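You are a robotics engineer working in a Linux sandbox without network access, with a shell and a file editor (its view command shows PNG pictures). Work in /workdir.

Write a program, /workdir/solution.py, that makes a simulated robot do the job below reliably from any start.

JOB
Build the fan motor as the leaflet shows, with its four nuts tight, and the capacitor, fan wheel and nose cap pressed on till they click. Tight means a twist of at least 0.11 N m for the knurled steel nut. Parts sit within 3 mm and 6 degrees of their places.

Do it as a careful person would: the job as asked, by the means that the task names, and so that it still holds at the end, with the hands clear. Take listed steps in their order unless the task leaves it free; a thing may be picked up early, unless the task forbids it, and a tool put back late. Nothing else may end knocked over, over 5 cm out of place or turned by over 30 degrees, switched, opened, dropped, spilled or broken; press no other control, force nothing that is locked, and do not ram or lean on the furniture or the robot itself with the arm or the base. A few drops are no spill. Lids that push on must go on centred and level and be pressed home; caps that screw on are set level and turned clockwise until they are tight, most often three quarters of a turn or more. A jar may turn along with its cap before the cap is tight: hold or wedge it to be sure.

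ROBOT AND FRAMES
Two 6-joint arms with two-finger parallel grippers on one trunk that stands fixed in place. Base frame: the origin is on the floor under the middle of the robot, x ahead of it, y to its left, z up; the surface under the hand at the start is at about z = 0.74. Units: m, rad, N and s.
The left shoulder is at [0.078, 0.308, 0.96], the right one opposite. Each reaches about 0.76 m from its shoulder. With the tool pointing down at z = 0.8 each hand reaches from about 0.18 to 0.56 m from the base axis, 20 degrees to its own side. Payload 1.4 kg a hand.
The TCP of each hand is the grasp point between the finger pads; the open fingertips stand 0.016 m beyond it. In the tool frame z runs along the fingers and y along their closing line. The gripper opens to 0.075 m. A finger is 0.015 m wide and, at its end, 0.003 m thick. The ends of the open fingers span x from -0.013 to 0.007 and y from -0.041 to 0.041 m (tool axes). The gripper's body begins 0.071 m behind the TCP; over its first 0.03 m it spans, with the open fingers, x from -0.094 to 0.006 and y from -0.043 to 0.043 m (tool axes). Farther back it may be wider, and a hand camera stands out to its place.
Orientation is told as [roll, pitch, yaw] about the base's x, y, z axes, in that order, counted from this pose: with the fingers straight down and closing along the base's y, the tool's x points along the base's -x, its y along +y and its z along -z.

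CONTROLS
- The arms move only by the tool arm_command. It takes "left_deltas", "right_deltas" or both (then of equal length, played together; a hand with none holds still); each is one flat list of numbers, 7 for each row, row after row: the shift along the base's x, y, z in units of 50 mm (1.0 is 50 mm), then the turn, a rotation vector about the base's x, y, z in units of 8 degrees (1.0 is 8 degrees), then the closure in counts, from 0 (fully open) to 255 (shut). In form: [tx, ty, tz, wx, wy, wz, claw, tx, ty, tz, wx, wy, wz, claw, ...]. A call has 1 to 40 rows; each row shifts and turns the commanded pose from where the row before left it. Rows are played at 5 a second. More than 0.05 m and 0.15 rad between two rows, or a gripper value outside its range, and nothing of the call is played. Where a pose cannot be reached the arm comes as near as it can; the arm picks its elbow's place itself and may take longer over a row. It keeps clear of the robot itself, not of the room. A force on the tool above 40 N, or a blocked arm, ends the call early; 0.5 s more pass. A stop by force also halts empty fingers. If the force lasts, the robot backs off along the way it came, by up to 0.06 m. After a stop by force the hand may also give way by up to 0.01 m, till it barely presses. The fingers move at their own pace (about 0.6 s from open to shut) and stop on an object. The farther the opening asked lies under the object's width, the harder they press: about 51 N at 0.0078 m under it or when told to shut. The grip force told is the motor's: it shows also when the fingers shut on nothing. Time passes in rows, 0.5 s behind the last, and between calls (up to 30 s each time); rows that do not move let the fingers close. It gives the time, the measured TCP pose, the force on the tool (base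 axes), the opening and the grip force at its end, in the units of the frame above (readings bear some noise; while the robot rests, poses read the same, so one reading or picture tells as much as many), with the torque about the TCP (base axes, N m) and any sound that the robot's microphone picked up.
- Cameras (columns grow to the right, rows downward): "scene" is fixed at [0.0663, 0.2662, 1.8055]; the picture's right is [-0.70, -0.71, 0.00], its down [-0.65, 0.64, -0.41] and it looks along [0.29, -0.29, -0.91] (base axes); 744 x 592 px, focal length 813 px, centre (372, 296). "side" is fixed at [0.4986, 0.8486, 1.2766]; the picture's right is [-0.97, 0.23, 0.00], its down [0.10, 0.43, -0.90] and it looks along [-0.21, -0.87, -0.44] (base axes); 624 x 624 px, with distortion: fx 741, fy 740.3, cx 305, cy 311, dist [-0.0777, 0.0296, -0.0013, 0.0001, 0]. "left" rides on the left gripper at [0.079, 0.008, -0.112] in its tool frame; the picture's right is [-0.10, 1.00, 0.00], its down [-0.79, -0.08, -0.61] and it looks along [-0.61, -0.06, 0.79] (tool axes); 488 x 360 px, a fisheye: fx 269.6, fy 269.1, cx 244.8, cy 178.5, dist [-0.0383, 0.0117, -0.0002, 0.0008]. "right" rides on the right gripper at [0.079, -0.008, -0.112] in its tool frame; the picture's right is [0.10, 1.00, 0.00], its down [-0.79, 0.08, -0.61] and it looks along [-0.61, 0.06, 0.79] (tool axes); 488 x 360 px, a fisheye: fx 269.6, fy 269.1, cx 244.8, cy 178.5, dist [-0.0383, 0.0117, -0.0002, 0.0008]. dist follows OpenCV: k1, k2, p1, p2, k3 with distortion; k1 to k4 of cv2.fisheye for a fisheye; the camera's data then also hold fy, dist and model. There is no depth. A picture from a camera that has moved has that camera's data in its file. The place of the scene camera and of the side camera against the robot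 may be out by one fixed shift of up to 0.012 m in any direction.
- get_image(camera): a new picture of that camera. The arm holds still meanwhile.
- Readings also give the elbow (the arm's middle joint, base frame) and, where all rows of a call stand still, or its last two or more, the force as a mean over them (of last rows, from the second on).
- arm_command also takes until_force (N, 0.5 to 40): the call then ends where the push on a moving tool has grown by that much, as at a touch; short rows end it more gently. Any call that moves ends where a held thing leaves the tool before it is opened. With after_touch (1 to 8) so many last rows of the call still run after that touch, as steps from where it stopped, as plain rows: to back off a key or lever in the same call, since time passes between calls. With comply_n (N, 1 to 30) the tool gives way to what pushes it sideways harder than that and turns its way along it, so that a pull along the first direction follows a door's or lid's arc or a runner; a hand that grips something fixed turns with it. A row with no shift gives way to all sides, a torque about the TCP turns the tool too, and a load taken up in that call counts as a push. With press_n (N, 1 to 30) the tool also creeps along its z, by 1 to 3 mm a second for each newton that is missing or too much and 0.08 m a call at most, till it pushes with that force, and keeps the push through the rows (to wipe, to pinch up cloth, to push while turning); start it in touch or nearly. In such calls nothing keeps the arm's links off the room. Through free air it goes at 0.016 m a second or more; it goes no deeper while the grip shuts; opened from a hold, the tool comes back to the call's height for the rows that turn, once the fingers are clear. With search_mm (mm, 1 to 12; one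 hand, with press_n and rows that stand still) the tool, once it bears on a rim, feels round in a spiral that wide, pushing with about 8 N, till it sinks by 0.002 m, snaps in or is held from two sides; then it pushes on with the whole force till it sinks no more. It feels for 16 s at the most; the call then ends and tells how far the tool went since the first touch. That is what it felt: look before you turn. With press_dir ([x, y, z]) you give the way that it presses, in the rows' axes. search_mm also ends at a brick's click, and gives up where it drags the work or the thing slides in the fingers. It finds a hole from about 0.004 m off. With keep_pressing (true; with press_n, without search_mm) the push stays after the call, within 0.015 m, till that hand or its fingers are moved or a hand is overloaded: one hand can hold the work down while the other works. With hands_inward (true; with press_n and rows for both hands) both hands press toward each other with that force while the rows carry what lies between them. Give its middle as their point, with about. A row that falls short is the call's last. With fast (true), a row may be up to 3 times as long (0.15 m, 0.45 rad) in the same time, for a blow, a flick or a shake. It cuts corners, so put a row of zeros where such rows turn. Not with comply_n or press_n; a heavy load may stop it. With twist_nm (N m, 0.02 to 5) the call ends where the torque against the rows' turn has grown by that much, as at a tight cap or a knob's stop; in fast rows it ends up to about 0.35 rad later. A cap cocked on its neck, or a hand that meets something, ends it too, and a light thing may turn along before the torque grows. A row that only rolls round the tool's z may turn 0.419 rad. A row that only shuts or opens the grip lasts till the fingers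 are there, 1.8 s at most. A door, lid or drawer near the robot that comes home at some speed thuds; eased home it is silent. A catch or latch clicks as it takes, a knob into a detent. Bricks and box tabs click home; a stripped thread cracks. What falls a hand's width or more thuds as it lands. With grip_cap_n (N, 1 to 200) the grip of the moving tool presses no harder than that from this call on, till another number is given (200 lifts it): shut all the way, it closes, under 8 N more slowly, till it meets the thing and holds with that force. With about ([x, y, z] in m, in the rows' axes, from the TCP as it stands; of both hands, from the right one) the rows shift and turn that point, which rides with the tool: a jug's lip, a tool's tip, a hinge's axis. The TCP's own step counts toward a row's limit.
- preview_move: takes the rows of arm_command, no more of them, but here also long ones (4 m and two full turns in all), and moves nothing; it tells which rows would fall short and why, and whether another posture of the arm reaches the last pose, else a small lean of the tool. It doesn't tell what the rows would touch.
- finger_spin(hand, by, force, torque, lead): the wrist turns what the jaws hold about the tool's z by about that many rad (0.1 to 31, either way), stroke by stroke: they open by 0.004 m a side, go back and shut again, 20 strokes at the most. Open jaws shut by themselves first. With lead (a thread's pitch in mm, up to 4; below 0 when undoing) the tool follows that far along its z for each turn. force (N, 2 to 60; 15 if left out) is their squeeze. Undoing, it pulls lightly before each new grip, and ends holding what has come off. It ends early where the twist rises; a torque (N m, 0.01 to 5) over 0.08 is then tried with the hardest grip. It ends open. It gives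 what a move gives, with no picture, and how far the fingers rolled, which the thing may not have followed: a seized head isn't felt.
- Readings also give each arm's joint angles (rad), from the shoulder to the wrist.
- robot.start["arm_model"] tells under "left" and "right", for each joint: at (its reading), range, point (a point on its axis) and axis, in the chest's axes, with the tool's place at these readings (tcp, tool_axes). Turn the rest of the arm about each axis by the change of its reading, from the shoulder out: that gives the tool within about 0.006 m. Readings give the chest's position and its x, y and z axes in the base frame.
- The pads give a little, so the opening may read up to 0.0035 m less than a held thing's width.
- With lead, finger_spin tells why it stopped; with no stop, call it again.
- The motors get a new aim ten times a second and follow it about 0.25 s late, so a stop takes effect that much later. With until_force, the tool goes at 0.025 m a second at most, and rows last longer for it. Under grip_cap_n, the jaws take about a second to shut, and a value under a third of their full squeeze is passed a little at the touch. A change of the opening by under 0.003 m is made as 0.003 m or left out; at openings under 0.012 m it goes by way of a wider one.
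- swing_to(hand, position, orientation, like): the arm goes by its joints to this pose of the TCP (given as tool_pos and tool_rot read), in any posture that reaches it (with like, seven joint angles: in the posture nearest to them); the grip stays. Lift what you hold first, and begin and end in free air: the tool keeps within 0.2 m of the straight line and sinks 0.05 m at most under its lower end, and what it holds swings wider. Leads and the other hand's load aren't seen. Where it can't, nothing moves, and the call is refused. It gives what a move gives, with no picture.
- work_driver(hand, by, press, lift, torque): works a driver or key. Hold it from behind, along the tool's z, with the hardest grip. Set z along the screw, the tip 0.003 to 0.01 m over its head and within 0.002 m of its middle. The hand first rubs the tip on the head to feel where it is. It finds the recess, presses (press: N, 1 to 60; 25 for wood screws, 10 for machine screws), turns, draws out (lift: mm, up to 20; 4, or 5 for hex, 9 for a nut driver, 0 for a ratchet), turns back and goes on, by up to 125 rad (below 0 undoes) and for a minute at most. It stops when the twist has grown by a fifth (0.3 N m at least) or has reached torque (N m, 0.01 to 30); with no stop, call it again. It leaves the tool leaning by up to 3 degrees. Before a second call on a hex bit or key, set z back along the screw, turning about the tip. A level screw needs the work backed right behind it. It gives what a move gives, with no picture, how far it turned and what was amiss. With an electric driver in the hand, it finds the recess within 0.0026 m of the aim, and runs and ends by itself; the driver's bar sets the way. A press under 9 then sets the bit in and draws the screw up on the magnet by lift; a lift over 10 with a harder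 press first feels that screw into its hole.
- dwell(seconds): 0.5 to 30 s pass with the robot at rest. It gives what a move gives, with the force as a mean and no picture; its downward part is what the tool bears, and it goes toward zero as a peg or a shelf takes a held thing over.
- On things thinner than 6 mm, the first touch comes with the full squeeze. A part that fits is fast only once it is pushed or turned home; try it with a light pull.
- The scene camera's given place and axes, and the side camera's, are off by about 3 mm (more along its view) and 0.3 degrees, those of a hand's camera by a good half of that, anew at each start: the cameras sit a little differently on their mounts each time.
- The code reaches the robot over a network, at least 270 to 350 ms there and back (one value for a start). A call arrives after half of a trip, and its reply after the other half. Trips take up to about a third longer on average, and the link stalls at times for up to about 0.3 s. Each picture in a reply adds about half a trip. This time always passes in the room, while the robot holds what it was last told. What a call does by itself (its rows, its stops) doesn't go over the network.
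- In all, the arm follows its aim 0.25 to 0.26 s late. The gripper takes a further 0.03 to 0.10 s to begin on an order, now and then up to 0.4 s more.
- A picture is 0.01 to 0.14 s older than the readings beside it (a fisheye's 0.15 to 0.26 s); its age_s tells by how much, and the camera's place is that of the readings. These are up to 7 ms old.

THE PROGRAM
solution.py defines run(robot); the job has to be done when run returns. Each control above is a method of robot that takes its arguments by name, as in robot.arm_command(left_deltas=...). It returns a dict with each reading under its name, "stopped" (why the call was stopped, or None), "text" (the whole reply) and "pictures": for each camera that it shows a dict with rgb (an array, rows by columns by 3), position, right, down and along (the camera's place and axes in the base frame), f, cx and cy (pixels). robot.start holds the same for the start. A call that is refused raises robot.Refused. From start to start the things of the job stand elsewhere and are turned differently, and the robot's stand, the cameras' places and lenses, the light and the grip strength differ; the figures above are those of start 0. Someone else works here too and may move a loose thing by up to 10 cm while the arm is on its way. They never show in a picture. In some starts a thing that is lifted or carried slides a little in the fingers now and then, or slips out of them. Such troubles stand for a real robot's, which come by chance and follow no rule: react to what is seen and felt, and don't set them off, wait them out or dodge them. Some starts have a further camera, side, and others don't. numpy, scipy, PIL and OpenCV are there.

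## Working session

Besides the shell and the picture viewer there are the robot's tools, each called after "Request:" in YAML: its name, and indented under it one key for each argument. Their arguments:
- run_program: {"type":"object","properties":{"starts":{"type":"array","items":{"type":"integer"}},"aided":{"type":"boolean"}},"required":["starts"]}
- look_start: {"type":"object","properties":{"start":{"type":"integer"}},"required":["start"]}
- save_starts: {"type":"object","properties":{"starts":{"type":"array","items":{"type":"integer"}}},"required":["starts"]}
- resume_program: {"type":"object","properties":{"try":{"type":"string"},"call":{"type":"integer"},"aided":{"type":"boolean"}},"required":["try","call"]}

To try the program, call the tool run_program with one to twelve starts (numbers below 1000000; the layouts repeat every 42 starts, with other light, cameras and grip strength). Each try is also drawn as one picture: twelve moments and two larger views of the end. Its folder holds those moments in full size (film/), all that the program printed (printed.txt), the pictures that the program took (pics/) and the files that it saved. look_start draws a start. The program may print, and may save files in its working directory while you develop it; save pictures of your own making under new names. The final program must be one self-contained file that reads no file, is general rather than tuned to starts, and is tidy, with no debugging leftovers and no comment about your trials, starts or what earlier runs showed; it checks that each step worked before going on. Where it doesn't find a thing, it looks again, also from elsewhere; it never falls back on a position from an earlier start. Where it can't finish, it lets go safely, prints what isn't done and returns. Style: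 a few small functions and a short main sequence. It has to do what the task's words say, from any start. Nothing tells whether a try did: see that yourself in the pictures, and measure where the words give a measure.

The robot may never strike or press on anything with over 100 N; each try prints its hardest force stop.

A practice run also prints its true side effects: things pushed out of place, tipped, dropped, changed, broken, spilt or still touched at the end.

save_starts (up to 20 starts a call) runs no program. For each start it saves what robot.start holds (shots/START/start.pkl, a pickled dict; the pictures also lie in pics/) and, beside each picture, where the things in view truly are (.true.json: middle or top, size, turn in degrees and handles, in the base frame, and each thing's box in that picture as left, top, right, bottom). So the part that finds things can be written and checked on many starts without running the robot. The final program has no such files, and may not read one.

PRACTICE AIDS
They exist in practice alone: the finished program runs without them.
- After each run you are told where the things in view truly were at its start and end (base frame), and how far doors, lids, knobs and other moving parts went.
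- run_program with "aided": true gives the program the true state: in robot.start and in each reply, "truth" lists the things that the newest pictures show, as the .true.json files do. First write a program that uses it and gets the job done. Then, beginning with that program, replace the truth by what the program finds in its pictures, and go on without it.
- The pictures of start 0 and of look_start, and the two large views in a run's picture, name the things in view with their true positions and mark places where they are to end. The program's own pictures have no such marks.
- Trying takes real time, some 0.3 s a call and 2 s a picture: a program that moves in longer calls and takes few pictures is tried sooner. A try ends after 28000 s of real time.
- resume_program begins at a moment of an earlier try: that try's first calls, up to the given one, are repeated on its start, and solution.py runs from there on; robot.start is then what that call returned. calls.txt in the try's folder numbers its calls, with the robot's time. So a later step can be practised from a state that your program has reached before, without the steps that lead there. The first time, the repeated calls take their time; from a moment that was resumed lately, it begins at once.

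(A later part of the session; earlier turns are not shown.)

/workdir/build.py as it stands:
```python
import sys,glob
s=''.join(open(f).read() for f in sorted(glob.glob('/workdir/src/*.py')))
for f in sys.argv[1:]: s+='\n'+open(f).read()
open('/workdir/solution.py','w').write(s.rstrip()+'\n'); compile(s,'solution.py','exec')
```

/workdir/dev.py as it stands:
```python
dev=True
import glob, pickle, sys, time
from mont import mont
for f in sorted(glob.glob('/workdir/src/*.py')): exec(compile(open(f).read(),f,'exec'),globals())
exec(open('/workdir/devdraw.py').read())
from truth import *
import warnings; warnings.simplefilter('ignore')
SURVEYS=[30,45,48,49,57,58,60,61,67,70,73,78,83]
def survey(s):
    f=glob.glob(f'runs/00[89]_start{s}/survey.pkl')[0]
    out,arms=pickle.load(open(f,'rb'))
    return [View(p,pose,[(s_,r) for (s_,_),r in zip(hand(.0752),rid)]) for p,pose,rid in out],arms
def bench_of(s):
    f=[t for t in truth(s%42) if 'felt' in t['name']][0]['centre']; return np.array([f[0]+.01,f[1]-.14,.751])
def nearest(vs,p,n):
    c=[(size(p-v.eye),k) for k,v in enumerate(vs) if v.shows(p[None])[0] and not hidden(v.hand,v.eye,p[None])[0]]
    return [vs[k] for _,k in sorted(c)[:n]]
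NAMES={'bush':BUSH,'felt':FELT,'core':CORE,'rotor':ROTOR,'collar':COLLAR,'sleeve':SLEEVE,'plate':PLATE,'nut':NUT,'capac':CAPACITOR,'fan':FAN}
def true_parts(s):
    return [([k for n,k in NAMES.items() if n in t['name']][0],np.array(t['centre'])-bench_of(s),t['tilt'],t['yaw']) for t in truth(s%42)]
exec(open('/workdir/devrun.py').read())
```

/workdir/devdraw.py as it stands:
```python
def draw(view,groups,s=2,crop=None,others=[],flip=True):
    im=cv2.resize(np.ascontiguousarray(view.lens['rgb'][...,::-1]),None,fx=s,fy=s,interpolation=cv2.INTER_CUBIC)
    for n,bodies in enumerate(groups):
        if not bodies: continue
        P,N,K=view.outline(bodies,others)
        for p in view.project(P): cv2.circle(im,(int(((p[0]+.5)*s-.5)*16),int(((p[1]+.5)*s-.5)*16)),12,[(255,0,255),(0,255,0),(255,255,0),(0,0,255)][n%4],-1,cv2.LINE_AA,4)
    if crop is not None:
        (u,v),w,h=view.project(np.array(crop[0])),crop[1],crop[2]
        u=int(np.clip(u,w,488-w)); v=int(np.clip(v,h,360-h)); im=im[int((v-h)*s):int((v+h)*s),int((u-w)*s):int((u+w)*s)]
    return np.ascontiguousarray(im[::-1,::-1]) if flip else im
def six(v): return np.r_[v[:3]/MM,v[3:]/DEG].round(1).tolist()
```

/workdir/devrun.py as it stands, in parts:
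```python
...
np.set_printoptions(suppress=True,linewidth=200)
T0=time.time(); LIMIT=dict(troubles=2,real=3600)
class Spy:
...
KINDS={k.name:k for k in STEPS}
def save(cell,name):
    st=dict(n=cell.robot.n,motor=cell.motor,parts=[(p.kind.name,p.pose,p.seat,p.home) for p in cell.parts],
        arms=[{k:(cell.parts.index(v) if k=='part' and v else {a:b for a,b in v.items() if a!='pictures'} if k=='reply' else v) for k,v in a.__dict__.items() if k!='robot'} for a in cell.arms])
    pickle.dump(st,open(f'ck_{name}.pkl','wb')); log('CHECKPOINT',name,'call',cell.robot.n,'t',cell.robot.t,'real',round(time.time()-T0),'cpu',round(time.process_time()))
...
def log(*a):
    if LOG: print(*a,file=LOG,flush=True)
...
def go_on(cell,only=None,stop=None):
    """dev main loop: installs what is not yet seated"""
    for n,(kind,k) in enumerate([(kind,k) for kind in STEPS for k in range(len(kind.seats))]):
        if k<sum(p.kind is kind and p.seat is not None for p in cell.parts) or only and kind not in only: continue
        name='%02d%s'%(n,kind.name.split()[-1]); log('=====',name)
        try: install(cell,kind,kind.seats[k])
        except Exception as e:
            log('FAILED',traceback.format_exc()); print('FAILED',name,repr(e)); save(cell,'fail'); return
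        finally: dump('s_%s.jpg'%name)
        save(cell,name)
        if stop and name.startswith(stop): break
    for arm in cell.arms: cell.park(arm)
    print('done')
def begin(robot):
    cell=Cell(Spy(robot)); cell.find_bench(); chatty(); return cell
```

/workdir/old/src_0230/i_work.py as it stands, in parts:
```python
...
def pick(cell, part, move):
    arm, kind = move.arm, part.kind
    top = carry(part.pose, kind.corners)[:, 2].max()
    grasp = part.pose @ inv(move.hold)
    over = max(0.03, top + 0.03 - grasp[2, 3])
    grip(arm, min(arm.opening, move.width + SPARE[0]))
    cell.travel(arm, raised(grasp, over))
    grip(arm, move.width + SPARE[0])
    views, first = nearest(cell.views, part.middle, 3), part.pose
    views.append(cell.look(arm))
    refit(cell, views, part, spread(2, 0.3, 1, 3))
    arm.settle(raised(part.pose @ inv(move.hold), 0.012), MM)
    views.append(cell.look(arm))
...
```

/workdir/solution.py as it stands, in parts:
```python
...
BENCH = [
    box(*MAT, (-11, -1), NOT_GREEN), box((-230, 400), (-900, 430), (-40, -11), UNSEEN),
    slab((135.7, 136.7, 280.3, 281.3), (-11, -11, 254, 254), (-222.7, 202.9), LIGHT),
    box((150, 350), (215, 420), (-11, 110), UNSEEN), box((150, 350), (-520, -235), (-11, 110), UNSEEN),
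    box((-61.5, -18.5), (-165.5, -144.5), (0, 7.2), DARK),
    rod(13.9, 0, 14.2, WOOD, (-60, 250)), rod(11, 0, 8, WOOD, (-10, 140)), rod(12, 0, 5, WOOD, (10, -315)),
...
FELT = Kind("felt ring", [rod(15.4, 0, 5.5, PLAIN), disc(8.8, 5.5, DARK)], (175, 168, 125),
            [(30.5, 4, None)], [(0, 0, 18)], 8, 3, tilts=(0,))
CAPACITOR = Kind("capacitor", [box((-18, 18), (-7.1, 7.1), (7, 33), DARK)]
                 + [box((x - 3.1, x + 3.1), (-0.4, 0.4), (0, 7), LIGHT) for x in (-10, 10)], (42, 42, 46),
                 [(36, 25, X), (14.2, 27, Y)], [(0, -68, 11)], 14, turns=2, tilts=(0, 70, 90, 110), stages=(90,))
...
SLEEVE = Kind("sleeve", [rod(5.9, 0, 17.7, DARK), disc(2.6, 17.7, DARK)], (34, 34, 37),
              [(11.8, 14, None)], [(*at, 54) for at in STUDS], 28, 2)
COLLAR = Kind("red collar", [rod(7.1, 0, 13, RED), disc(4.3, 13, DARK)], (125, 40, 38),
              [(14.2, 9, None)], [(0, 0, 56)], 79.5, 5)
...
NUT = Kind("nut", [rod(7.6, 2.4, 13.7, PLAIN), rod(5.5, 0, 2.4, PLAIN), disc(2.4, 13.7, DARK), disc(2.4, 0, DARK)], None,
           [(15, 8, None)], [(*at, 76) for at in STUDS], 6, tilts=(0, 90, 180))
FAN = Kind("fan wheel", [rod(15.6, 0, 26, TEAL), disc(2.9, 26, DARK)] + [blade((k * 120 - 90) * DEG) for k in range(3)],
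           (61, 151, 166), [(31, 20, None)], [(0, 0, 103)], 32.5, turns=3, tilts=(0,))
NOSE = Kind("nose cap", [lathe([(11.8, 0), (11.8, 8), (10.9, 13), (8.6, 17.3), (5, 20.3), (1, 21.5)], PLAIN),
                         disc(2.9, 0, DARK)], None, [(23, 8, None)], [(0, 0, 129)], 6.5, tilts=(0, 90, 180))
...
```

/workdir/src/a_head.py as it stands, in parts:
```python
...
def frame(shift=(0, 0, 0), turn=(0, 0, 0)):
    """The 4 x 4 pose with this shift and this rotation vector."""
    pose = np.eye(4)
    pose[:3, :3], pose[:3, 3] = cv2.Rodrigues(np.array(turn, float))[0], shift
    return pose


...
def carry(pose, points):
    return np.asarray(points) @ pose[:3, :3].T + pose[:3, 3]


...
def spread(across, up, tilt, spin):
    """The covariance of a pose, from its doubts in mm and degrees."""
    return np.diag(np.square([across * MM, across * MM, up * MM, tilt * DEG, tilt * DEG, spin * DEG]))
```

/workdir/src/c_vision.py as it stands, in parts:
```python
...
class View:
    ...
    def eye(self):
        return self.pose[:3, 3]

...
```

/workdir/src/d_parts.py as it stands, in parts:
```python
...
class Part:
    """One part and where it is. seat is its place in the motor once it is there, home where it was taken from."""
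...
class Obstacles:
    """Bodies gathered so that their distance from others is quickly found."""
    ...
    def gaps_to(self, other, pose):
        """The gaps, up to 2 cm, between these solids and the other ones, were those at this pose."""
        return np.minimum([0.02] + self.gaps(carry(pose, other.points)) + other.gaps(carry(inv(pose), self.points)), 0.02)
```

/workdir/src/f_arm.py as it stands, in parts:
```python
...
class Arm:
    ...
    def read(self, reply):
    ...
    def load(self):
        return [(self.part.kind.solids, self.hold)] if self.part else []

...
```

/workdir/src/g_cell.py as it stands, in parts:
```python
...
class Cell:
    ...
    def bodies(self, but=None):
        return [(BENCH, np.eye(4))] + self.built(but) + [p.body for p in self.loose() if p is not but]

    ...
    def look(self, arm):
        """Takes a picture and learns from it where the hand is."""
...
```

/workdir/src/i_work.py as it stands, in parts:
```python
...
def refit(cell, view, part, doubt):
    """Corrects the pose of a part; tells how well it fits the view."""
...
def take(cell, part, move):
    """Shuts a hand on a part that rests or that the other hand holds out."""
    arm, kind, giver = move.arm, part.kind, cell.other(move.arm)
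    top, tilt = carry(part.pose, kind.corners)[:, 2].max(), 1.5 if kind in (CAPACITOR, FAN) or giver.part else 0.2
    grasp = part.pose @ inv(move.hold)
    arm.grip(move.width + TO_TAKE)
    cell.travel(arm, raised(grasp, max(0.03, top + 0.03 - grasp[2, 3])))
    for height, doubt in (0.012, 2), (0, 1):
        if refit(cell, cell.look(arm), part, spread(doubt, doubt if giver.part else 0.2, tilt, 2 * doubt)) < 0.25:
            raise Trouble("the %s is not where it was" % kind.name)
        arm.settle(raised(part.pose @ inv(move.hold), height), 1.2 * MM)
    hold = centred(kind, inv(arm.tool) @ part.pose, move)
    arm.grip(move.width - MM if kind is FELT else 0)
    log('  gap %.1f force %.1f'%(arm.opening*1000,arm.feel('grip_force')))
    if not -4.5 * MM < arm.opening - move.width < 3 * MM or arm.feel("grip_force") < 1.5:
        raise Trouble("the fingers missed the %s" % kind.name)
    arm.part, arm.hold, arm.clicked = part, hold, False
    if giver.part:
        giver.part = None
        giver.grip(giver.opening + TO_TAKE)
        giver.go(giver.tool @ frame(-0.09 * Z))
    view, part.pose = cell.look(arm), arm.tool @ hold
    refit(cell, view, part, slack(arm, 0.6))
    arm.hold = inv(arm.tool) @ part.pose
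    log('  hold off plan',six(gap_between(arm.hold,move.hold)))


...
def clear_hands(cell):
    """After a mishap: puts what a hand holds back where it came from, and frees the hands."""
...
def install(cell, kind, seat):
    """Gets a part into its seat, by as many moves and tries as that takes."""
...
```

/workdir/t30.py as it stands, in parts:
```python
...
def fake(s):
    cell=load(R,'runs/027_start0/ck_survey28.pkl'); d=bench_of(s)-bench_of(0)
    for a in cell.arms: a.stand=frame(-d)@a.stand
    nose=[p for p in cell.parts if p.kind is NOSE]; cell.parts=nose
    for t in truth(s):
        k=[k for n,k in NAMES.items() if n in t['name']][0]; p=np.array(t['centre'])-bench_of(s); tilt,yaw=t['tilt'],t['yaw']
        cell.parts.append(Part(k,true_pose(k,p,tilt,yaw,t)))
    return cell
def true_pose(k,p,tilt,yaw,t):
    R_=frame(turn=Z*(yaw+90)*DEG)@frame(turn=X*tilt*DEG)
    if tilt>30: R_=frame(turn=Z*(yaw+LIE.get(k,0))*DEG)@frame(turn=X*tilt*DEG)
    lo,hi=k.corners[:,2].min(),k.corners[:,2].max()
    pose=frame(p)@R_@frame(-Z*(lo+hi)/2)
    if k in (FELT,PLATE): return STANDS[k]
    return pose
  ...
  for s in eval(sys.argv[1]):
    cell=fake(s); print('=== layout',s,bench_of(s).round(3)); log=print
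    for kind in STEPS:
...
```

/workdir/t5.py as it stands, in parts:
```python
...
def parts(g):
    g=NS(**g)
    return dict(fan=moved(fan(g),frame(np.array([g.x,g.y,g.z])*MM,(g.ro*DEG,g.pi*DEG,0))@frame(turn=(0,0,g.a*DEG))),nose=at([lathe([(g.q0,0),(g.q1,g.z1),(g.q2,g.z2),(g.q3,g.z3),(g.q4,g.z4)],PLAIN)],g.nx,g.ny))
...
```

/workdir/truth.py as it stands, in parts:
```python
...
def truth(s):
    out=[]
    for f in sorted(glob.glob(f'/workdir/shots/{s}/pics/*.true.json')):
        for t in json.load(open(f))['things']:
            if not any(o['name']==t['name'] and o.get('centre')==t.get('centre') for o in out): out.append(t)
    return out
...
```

```bash
cd /workdir && python3 - <<'E'
s=open('t30.py').read()
s=s.replace('''    nose=[p for p in cell.parts if p.kind is NOSE]; cell.parts=nose
    for t in truth(s):
        k=[k for n,k in NAMES.items() if n in t['name']][0]; p=np.array(t['centre'])-bench_of(s); tilt,yaw=t['tilt'],t['yaw']
        cell.parts.append(Part(k,true_pose(k,p,tilt,yaw,t)))
    return cell''','''    nose=[p for p in cell.parts if p.kind is NOSE]; cell.parts=[]
    f=glob.glob(f'runs/027_start{s}/ck_survey2*.pkl')
    if f: cell.parts=load(R,f[0]).parts; return cell
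    if os.path.exists(f'v/found{s}.pkl'):
        cell.parts=[Part(KINDS[n],p) for n,p in pickle.load(open(f'v/found{s}.pkl','rb'))]; return cell
    late=[]
    for t in truth(s%42):
        k=[k for n,k in NAMES.items() if n in t['name']][0]; p=np.array(t['centre'])-bench_of(s); tilt,yaw=t['tilt'],t['yaw']
        if tilt>30: late.append((k,p,tilt,yaw,t))
        else: cell.parts.append(Part(k,true_pose(k,p,tilt,yaw,t)))
    rng=np.random.default_rng(s)
    for k,p,tilt,yaw,t in late:
        W=Obstacles(cell.bodies()[1:]); c=[true_pose(k,p,tilt,y,t) for y in rng.uniform(0,360,30)]
        if k is CAPACITOR and tilt>100: c=[true_pose(k,p,tilt,y,t) for y in (0,180)]; c=[max(c,key=lambda q:q[0,3])]
        cell.parts.append(Part(k,max(c,key=lambda q:min(W.gaps_to(Obstacles([(k.solids,np.eye(4))]),q).min(),.003))))
    W=Obstacles(cell.bodies()[1:]+[(BENCH[2:],np.eye(4))])
    while True:
        q=frame((rng.uniform(-.17,.09),rng.uniform(-.35,.35),0))
        if W.gaps_to(Obstacles([(NOSE.solids,np.eye(4))]),q).min()>.015: break
    cell.parts.append(Part(NOSE,q))
    return cell''').replace("cell=fake(s); print('=== layout',s,bench_of(s).round(3))","cell=fake(s); print('=== layout',s,s%42,bench_of(s).round(3))")
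open('t30.py','w').write(s)
E
(timeout 550 python3 t30.py "[0,1,2,3,48,58,60]" capac,rotor > o1.txt 2>&1 &) ; timeout 550 python3 t30.py "[45,49,61,70,73,78,83]" capac,rotor > o2.txt 2>&1; sleep 5; cat o1.txt o2.txt
```

```text
=== layout 45 3 [ 0.539 -0.01   0.751]
 8.3s MOVE mat 16.7 capacitor at [-113.0, -158.0, 7.0] tilt 93 yaw 124 right head 34 lean 20 q [0.4, 0.5, 0.4, 0.2, 0.1, -0.2] -> right head 89 lean 23 q [0.5, 0.6, 0.4, 0.4, 0.3, -1.0] capacitor at [-150.0, -80.0, 7.0] tilt 90 yaw 180
 0.5s MOVE hand 7.7 capacitor at [-150.0, -80.0, 7.0] tilt 90 yaw 180 left head -90 lean 20 q [-0.9, 0.9, -0.3, 0.6, -0.3, 0.7] -> left head 60 lean -70 q [-0.3, 1.0, -0.2, 1.2, -1.2, -1.1] capacitor at [-150.0, 3.0, 149.0] tilt 2 yaw -29
      MOVE seat 3.1 capacitor at [-150.0, 3.0, 149.0] tilt 2 yaw -29 right head -29 lean 25 q [0.8, 0.6, -0.3, 1.1, -0.4, 1.3] -> right head 0 lean 22 q [0.5, 0.9, -0.4, 0.7, -0.2, 0.4] 
 0.7s MOVE seat 1.9 rotor at [-30.0, 213.0, 34.0] tilt 0 yaw 0 left head 0 lean 30 q [-0.2, 0.5, 0.3, 0.3, 0.1, -0.2] -> left head -30 lean 29 q [-0.6, 0.9, -0.5, 0.6, -0.0, -0.1] 
=== layout 49 7 [ 0.389 -0.11   0.751]
TROUBLE no hand can take the capacitor to its place capacitor at [-194.0, 5.0, 7.0] tilt 90 yaw -106 18.9s
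 1.1s MOVE seat 1.4 rotor at [-21.0, 252.0, 34.0] tilt 0 yaw 0 left head -15 lean 20 q [-0.5, 0.2, 0.6, 0.4, 0.0, -0.2] -> left head -60 lean 19 q [-0.9, 0.9, -0.5, 0.8, -0.1, 0.1] 
=== layout 61 19 [ 0.539 -0.01   0.751]
 0.6s MOVE hand 13.0 capacitor at [-113.0, -158.0, 8.0] tilt 89 yaw 24 right head 114 lean 20 q [0.3, 0.7, 0.2, 0.7, 0.3, -1.7] -> right head -60 lean -69 q [0.4, 0.8, 0.1, 1.2, 1.1, 1.2] capacitor at [-216.0, 6.0, 145.0] tilt 12 yaw -150
      MOVE seat 9.8 capacitor at [-216.0, 6.0, 145.0] tilt 12 yaw -150 left head 29 lean 25 q [-1.0, 0.5, -0.1, 1.1, 0.4, -1.5] -> left head 0 lean 37 q [-0.8, 1.1, -0.8, 0.6, 0.4, -0.7] 
 0.6s MOVE seat 1.9 rotor at [-84.0, 222.0, 33.0] tilt 0 yaw 0 left head -15 lean 30 q [-0.2, 0.3, 0.5, 0.2, -0.1, 0.0] -> left head -30 lean 29 q [-0.6, 0.9, -0.5, 0.6, -0.0, -0.1] 
=== layout 70 28 [ 0.539 -0.11   0.751]
 0.2s MOVE hand 11.3 capacitor at [-208.0, -73.0, 2.0] tilt 63 yaw 90 left head 0 lean 25 q [-1.1, 1.3, -1.0, 1.0, 0.4, -1.1] -> left head 0 lean 88 q [-1.1, 0.5, 0.9, -1.3, 1.1, -0.1] capacitor at [-154.0, 111.0, 149.0] tilt 2 yaw 90
      MOVE seat 5.0 capacitor at [-154.0, 111.0, 149.0] tilt 2 yaw 90 right head 90 lean 20 q [0.7, 0.5, -0.2, 1.0, 0.2, -0.8] -> right head 0 lean 17 q [0.3, 0.8, -0.3, 0.7, -0.1, 0.2] 
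 0.5s MOVE seat 5.2 rotor at [-24.0, 244.0, 34.0] tilt 0 yaw 0 right head 45 lean 40 q [0.8, 1.0, -0.7, 0.5, -0.0, -0.0] -> right head 29 lean 40 q [0.4, 0.5, 0.2, 0.1, 0.1, -0.1] 
=== layout 73 31 [ 0.539 -0.11   0.751]
 3.9s MOVE mat 17.0 capacitor at [-178.0, -122.0, 7.0] tilt 89 yaw 57 right head -32 lean -20 q [0.0, 0.8, 0.2, 0.9, 0.2, 0.5] -> right head 89 lean -20 q [0.8, 1.0, -0.2, 1.0, -0.3, -0.8] capacitor at [-150.0, 0.0, 7.0] tilt 90 yaw 180
 0.3s MOVE hand 7.8 capacitor at [-150.0, 0.0, 7.0] tilt 90 yaw 180 left head -90 lean 20 q [-0.9, 1.0, -0.4, 0.6, -0.3, 0.6] -> left head 60 lean -70 q [-0.4, 0.8, 0.1, 1.1, -1.2, -1.3] capacitor at [-213.0, 105.0, 148.0] tilt 8 yaw -29
      MOVE seat 3.3 capacitor at [-213.0, 105.0, 148.0] tilt 8 yaw -29 right head -29 lean 9 q [0.8, 0.5, -0.1, 1.1, -0.2, 1.3] -> right head 0 lean 18 q [0.3, 0.8, -0.2, 0.6, -0.1, 0.2] 
 0.7s MOVE seat 2.3 rotor at [-30.0, 196.0, 34.0] tilt 0 yaw 0 right head 45 lean 30 q [0.7, 1.0, -0.8, 0.7, 0.0, -0.1] -> right head 29 lean 29 q [0.4, 0.7, -0.1, 0.5, 0.0, -0.1] 
=== layout 78 36 [ 0.539 -0.11   0.751]
 0.4s MOVE hand 14.9 capacitor at [-206.0, -56.0, 2.0] tilt 120 yaw -88 left head -178 lean -30 q [-1.3, 1.1, -0.4, 0.7, 0.5, 1.8] -> left head 0 lean 90 q [-1.1, 0.5, 0.9, -1.5, 1.1, 0.0] capacitor at [-154.0, 111.0, 149.0] tilt 2 yaw 90
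      MOVE seat 3.7 capacitor at [-154.0, 111.0, 149.0] tilt 2 yaw 90 right head 90 lean 20 q [0.7, 0.5, -0.2, 1.0, 0.2, -0.8] -> right head 0 lean 17 q [0.3, 0.8, -0.3, 0.7, -0.1, 0.2] 
 0.8s MOVE seat 1.7 rotor at [-139.0, 258.0, 34.0] tilt 0 yaw 0 right head 60 lean 25 q [0.9, 1.0, -0.7, 0.8, 0.0, -0.1] -> right head 29 lean 25 q [0.4, 0.7, -0.3, 0.6, 0.0, -0.1] 
=== layout 83 41 [ 0.389 -0.01   0.751]
 0.2s MOVE seat 1.7 capacitor at [-40.0, -155.0, 22.0] tilt 0 yaw 0 right head 0 lean 20 q [0.5, 0.3, 0.7, 0.2, -0.2, 0.4] -> right head 0 lean 19 q [0.7, 0.5, 0.3, 0.4, -0.2, 0.6] 
 2.2s MOVE seat 1.7 rotor at [-155.0, -15.0, 34.0] tilt 0 yaw 0 right head 75 lean 20 q [1.0, 0.2, 0.6, 0.4, 0.1, -0.3] -> right head 44 lean 20 q [0.8, 0.5, 0.1, 0.6, -0.0, -0.1] 
```

```bash
cd /workdir && sleep 20; cat o1.txt
```

```text
=== layout 0 0 [ 0.439 -0.01   0.751]
 0.7s MOVE hand 10.9 capacitor at [-177.0, 12.0, 7.0] tilt 90 yaw 172 left head -97 lean 15 q [-1.0, 0.5, 0.5, 0.3, -0.2, 0.7] -> left head -150 lean -75 q [-1.2, 0.9, -0.2, 1.1, 1.3, 1.0] capacitor at [-55.0, 7.0, 150.0] tilt 8 yaw 119
      MOVE seat 3.9 capacitor at [-55.0, 7.0, 150.0] tilt 8 yaw 119 right head 119 lean 14 q [0.8, 0.6, -0.4, 1.2, 0.2, -1.3] -> right head 0 lean 23 q [0.6, 0.6, 0.2, 0.4, -0.2, 0.5] 
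 1.6s MOVE seat 1.5 rotor at [-171.0, 61.0, 34.0] tilt 0 yaw 0 left head -59 lean 20 q [-0.9, 0.1, 0.6, 0.4, -0.1, 0.1] -> left head -45 lean 19 q [-0.7, 0.7, -0.2, 0.7, -0.1, 0.1] 
=== layout 1 1 [ 0.389 -0.11   0.751]
13.8s MOVE mat 16.9 capacitor at [-6.0, -169.0, 7.0] tilt 83 yaw -99 right head -9 lean 15 q [0.1, 0.4, 0.7, 0.2, -0.1, 0.2] -> right head 0 lean 21 q [0.7, 0.9, -0.2, 0.5, -0.3, 0.7] capacitor at [70.0, 120.0, 7.0] tilt 90 yaw -90
 0.6s MOVE hand 7.4 capacitor at [70.0, 120.0, 7.0] tilt 90 yaw -90 left head 0 lean 20 q [-0.7, 0.9, -0.1, 0.5, 0.2, -0.7] -> left head 60 lean -70 q [-0.3, 1.0, -0.2, 1.2, -1.2, -1.1] capacitor at [0.0, 103.0, 152.0] tilt 2 yaw -29
      MOVE seat 3.0 capacitor at [0.0, 103.0, 152.0] tilt 2 yaw -29 right head -29 lean 25 q [0.8, 0.6, -0.3, 1.1, -0.4, 1.3] -> right head 0 lean 22 q [0.4, 0.3, 0.6, 0.2, -0.2, 0.4] 
 1.9s MOVE seat 1.4 rotor at [-109.0, 35.0, 33.0] tilt 0 yaw 0 right head 44 lean 20 q [0.8, 0.1, 0.7, 0.4, -0.0, 0.0] -> right head 29 lean 19 q [0.6, 0.3, 0.4, 0.5, -0.0, 0.0] 
=== layout 2 2 [ 0.489 -0.06   0.751]
 0.5s MOVE hand 11.1 capacitor at [-189.0, 9.0, 7.0] tilt 90 yaw 99 left head 9 lean -5 q [-0.9, 0.9, -0.2, 0.8, -0.1, -1.0] -> left head -75 lean 85 q [-0.5, 0.4, 1.0, -1.3, -0.9, 0.1] capacitor at [-99.0, 57.0, 150.0] tilt 2 yaw 14
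      MOVE seat 7.6 capacitor at [-99.0, 57.0, 150.0] tilt 2 yaw 14 right head 15 lean 20 q [0.8, 0.5, -0.2, 0.9, -0.2, 0.5] -> right head 0 lean 17 q [0.4, 0.7, -0.1, 0.6, -0.1, 0.4] 
 1.4s MOVE seat 2.1 rotor at [-88.0, 217.0, 33.0] tilt 0 yaw 0 left head -15 lean 30 q [-0.4, 0.2, 0.7, 0.2, 0.0, -0.2] -> left head -45 lean 29 q [-0.7, 0.8, -0.4, 0.6, -0.1, 0.1] 
=== layout 3 3 [ 0.539 -0.01   0.751]
 9.0s MOVE mat 16.7 capacitor at [-113.0, -158.0, 7.0] tilt 92 yaw 124 right head 34 lean 20 q [0.4, 0.5, 0.4, 0.2, 0.1, -0.3] -> right head 90 lean 22 q [0.6, 0.6, 0.4, 0.4, 0.3, -1.0] capacitor at [-150.0, -80.0, 7.0] tilt 90 yaw 180
 0.4s MOVE hand 7.7 capacitor at [-150.0, -80.0, 7.0] tilt 90 yaw 180 left head -90 lean 20 q [-0.9, 0.9, -0.3, 0.6, -0.3, 0.7] -> left head 60 lean -70 q [-0.3, 1.0, -0.2, 1.2, -1.2, -1.1] capacitor at [-150.0, 3.0, 149.0] tilt 2 yaw -29
      MOVE seat 3.1 capacitor at [-150.0, 3.0, 149.0] tilt 2 yaw -29 right head -29 lean 25 q [0.8, 0.6, -0.3, 1.1, -0.4, 1.3] -> right head 0 lean 22 q [0.5, 0.9, -0.4, 0.7, -0.2, 0.4] 
 0.5s MOVE seat 1.9 rotor at [-30.0, 213.0, 34.0] tilt 0 yaw 0 left head 0 lean 30 q [-0.2, 0.5, 0.3, 0.3, 0.1, -0.2] -> left head -30 lean 29 q [-0.6, 0.9, -0.5, 0.6, -0.0, -0.1] 
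=== layout 48 6 [ 0.439 -0.01   0.751]
14.0s MOVE mat 20.5 capacitor at [-204.0, -129.0, 4.0] tilt 111 yaw -109 right head -19 lean 5 q [0.7, 0.2, 1.0, 0.1, -0.0, 1.0] -> right head -45 lean -16 q [0.0, 0.7, 0.3, 0.7, 0.2, 0.8] capacitor at [-70.0, -220.0, 7.0] tilt 90 yaw -135
 0.7s MOVE hand 8.4 capacitor at [-70.0, -220.0, 7.0] tilt 90 yaw -135 left head -45 lean 29 q [-1.1, 1.2, -0.8, 0.6, 0.1, -0.3] -> left head 60 lean -60 q [-0.3, 0.8, -0.2, 1.1, -1.1, -1.2] capacitor at [-50.0, 3.0, 151.0] tilt 2 yaw -29
      MOVE seat 4.2 capacitor at [-50.0, 3.0, 151.0] tilt 2 yaw -29 right head -29 lean 20 q [0.8, 0.6, -0.3, 1.2, -0.4, 1.3] -> right head 0 lean 17 q [0.6, 0.7, 0.1, 0.5, -0.2, 0.5] 
 0.9s MOVE seat 1.0 rotor at [-56.0, 211.0, 33.0] tilt 0 yaw 0 left head -14 lean 20 q [-0.3, 0.2, 0.6, 0.4, -0.0, -0.1] -> left head -45 lean 19 q [-0.7, 0.7, -0.2, 0.7, -0.1, 0.1] 
=== layout 58 16 [ 0.389 -0.06   0.751]
TROUBLE no hand can take the capacitor to its place capacitor at [-208.0, 134.0, 11.0] tilt 71 yaw 92 13.2s
 1.7s MOVE seat 1.6 rotor at [-133.0, 13.0, 33.0] tilt 0 yaw 0 right head 59 lean 20 q [0.9, 0.1, 0.6, 0.4, 0.0, -0.1] -> right head 44 lean 19 q [0.7, 0.4, 0.2, 0.5, 0.0, -0.1] 
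=== layout 60 18 [ 0.389 -0.06   0.751]
Traceback (most recent call last):
  File "/workdir/t30.py", line 42, in <module>
    part=[p for p in cell.loose() if p.kind is kind][0]
         ~~~~~~~~~~~~~~~~~~~~~~~~~~~~~~~~~~~~~~~~~~~^^^
IndexError: list index out of range
```

```bash
cd /workdir && for d in runs/009_*; do echo $d $(stat -c %y $d/pics/* | sort | sed -n '1p;$p' | cut -c12-19) $(stat -c %y $d/survey.pkl | cut -c12-19); done; ls -la --time-style=full-iso runs/027_start0 | head -30; tail -5 runs/027_start0/calls.txt; nproc; free -m
```

```text
runs/009_start45 00:00:00 00:00:00 00:32:24
runs/009_start48 00:00:00 00:00:00 00:32:06
runs/009_start49 00:00:00 00:00:00 00:32:37
runs/009_start57 00:00:00 00:00:00 00:31:47
runs/009_start58 00:00:00 00:00:00 00:32:02
runs/009_start60 00:00:00 00:00:00 00:32:51
runs/009_start61 00:00:00 00:00:00 00:32:47
runs/009_start67 00:00:00 00:00:00 00:31:55
runs/009_start70 00:00:00 00:00:00 00:32:49
runs/009_start73 00:00:00 00:00:00 00:32:16
runs/009_start78 00:00:00 00:00:00 00:32:21
runs/009_start83 00:00:00 00:00:00 00:32:52
total 12012
drwxr-xr-x  4 agent agent    4096 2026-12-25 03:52:48.599219896 +0000 .
drwxr-xr-x 43 agent agent    4096 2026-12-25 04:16:17.447219896 +0000 ..
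-rw-r--r--  1 agent agent   18174 1970-01-01 00:00:00.000000000 +0000 calls.txt
-rw-r--r--  1 agent agent   24256 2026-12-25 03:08:27.995155565 +0000 ck_00bush.pkl
-rw-r--r--  1 agent agent   24411 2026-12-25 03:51:11.141503991 +0000 ck_fail.pkl
-rw-r--r--  1 agent agent   23934 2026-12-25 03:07:26.241582166 +0000 ck_survey28.pkl
-rw-r--r--  1 agent agent   24417 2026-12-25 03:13:01.677548354 +0000 ck_trouble158.pkl
-rw-r--r--  1 agent agent   24421 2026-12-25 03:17:42.836941135 +0000 ck_trouble255.pkl
-rw-r--r--  1 agent agent   24415 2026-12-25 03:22:44.056142863 +0000 ck_trouble354.pkl
-rw-r--r--  1 agent agent   24420 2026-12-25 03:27:18.090864597 +0000 ck_trouble448.pkl
-rw-r--r--  1 agent agent   24417 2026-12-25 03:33:14.337865305 +0000 ck_trouble542.pkl
-rw-r--r--  1 agent agent   24417 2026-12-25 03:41:08.886884988 +0000 ck_trouble638.pkl
-rw-r--r--  1 agent agent   24425 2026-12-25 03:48:05.244330866 +0000 ck_trouble724.pkl
drwxr-xr-x  2 agent agent    4096 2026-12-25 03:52:48.295219896 +0000 film
-rw-r--r--  1 agent agent 1569736 1970-01-01 00:00:00.000000000 +0000 film.png
-rw-r--r--  1 agent agent   54720 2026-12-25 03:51:11.141503991 +0000 log.txt
drwxr-xr-x  2 agent agent   20480 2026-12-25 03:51:08.560018539 +0000 pics
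-rw-r--r--  1 agent agent     363 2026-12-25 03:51:11.135219896 +0000 printed.txt
-rw-r--r--  1 agent agent   67154 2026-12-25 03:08:27.993501735 +0000 s_00bush.jpg
-rw-r--r--  1 agent agent 2103290 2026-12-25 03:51:11.187219896 +0000 s_01capacitor.jpg
-rw-r--r--  1 agent agent   69286 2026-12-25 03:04:08.865143441 +0000 solution.py
-rw-r--r--  1 agent agent  516836 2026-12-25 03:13:47.033643197 +0000 views_174.pkl
-rw-r--r--  1 agent agent  518230 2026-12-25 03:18:28.454884541 +0000 views_271.pkl
-rw-r--r--  1 agent agent 3362036 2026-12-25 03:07:26.235219896 +0000 views_28.pkl
-rw-r--r--  1 agent agent  520146 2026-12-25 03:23:20.005291183 +0000 views_369.pkl
-rw-r--r--  1 agent agent  516062 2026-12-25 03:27:56.908370704 +0000 views_463.pkl
-rw-r--r--  1 agent agent  513116 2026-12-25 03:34:10.678987571 +0000 views_557.pkl
-rw-r--r--  1 agent agent  519593 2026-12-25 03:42:19.677065904 +0000 views_653.pkl
-rw-r--r--  1 agent agent  517791 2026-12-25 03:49:26.804165948 +0000 views_741.pkl
765 1599.0 s arm_command
766 1602.6 s arm_command
767 1603.0 s get_image
768 1606.4 s arm_command
769 1606.8 s get_image
2
               total        used        free      shared  buff/cache   available
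Mem:            3984         311        3648          13         247        3672
Swap:              0           0           0
```

```bash
cd /workdir && python3 - <<'E'
s=open('src/i_work.py').read()
s=s.replace('''    top, tilt = carry(part.pose, kind.corners)[:, 2].max(), 1.5 if kind in (CAPACITOR, FAN) or giver.part else 0.2
''','''    top = carry(part.pose, kind.corners)[:, 2].max()
    doubt = spread(3, 3, 2, 3) if giver.part else spread(2, 0.2, 1.5 if kind in (CAPACITOR, FAN) else 0.2, 4)
''')
s=s.replace('''    for height, doubt in (0.012, 2), (0, 1):
        if refit(cell, cell.look(arm), part, spread(doubt, doubt if giver.part else 0.2, tilt, 2 * doubt)) < 0.25:''','''    for height, share in (0.012, 1), (0, 0.3):
        if refit(cell, cell.look(arm), part, share * doubt) < 0.25:''')
open('src/i_work.py','w').write(s)
s=open('devrun.py').read()
s=s.replace('''        try: install(cell,kind,kind.seats[k])
        except Exception as e:
            log('FAILED',traceback.format_exc()); print('FAILED',name,repr(e)); save(cell,'fail'); return
''','''        LIMIT['troubles']=LIMIT['each']
        try: install(cell,kind,kind.seats[k])
        except Exception as e:
            log('FAILED',traceback.format_exc()); print('FAILED',name,repr(e)); save(cell,'fail')
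            if kind not in (CAPACITOR,FELT,SLEEVE,NUT,COLLAR) or 'real time' in repr(e): return
            try: clear_hands(cell)
            except Exception as e: log('FAILED',traceback.format_exc()); return
''').replace("LIMIT=dict(troubles=2,real=3600)","LIMIT=dict(troubles=2,each=1,real=3600)")
open('devrun.py','w').write(s)
E
cat > xa.py <<'E'
def run(robot):
    LIMIT.update(real=2400)
    cell=begin(robot)
    go_on(cell)
E
python3 build.py devdraw.py devrun.py xa.py
```

```text
(no output)
```

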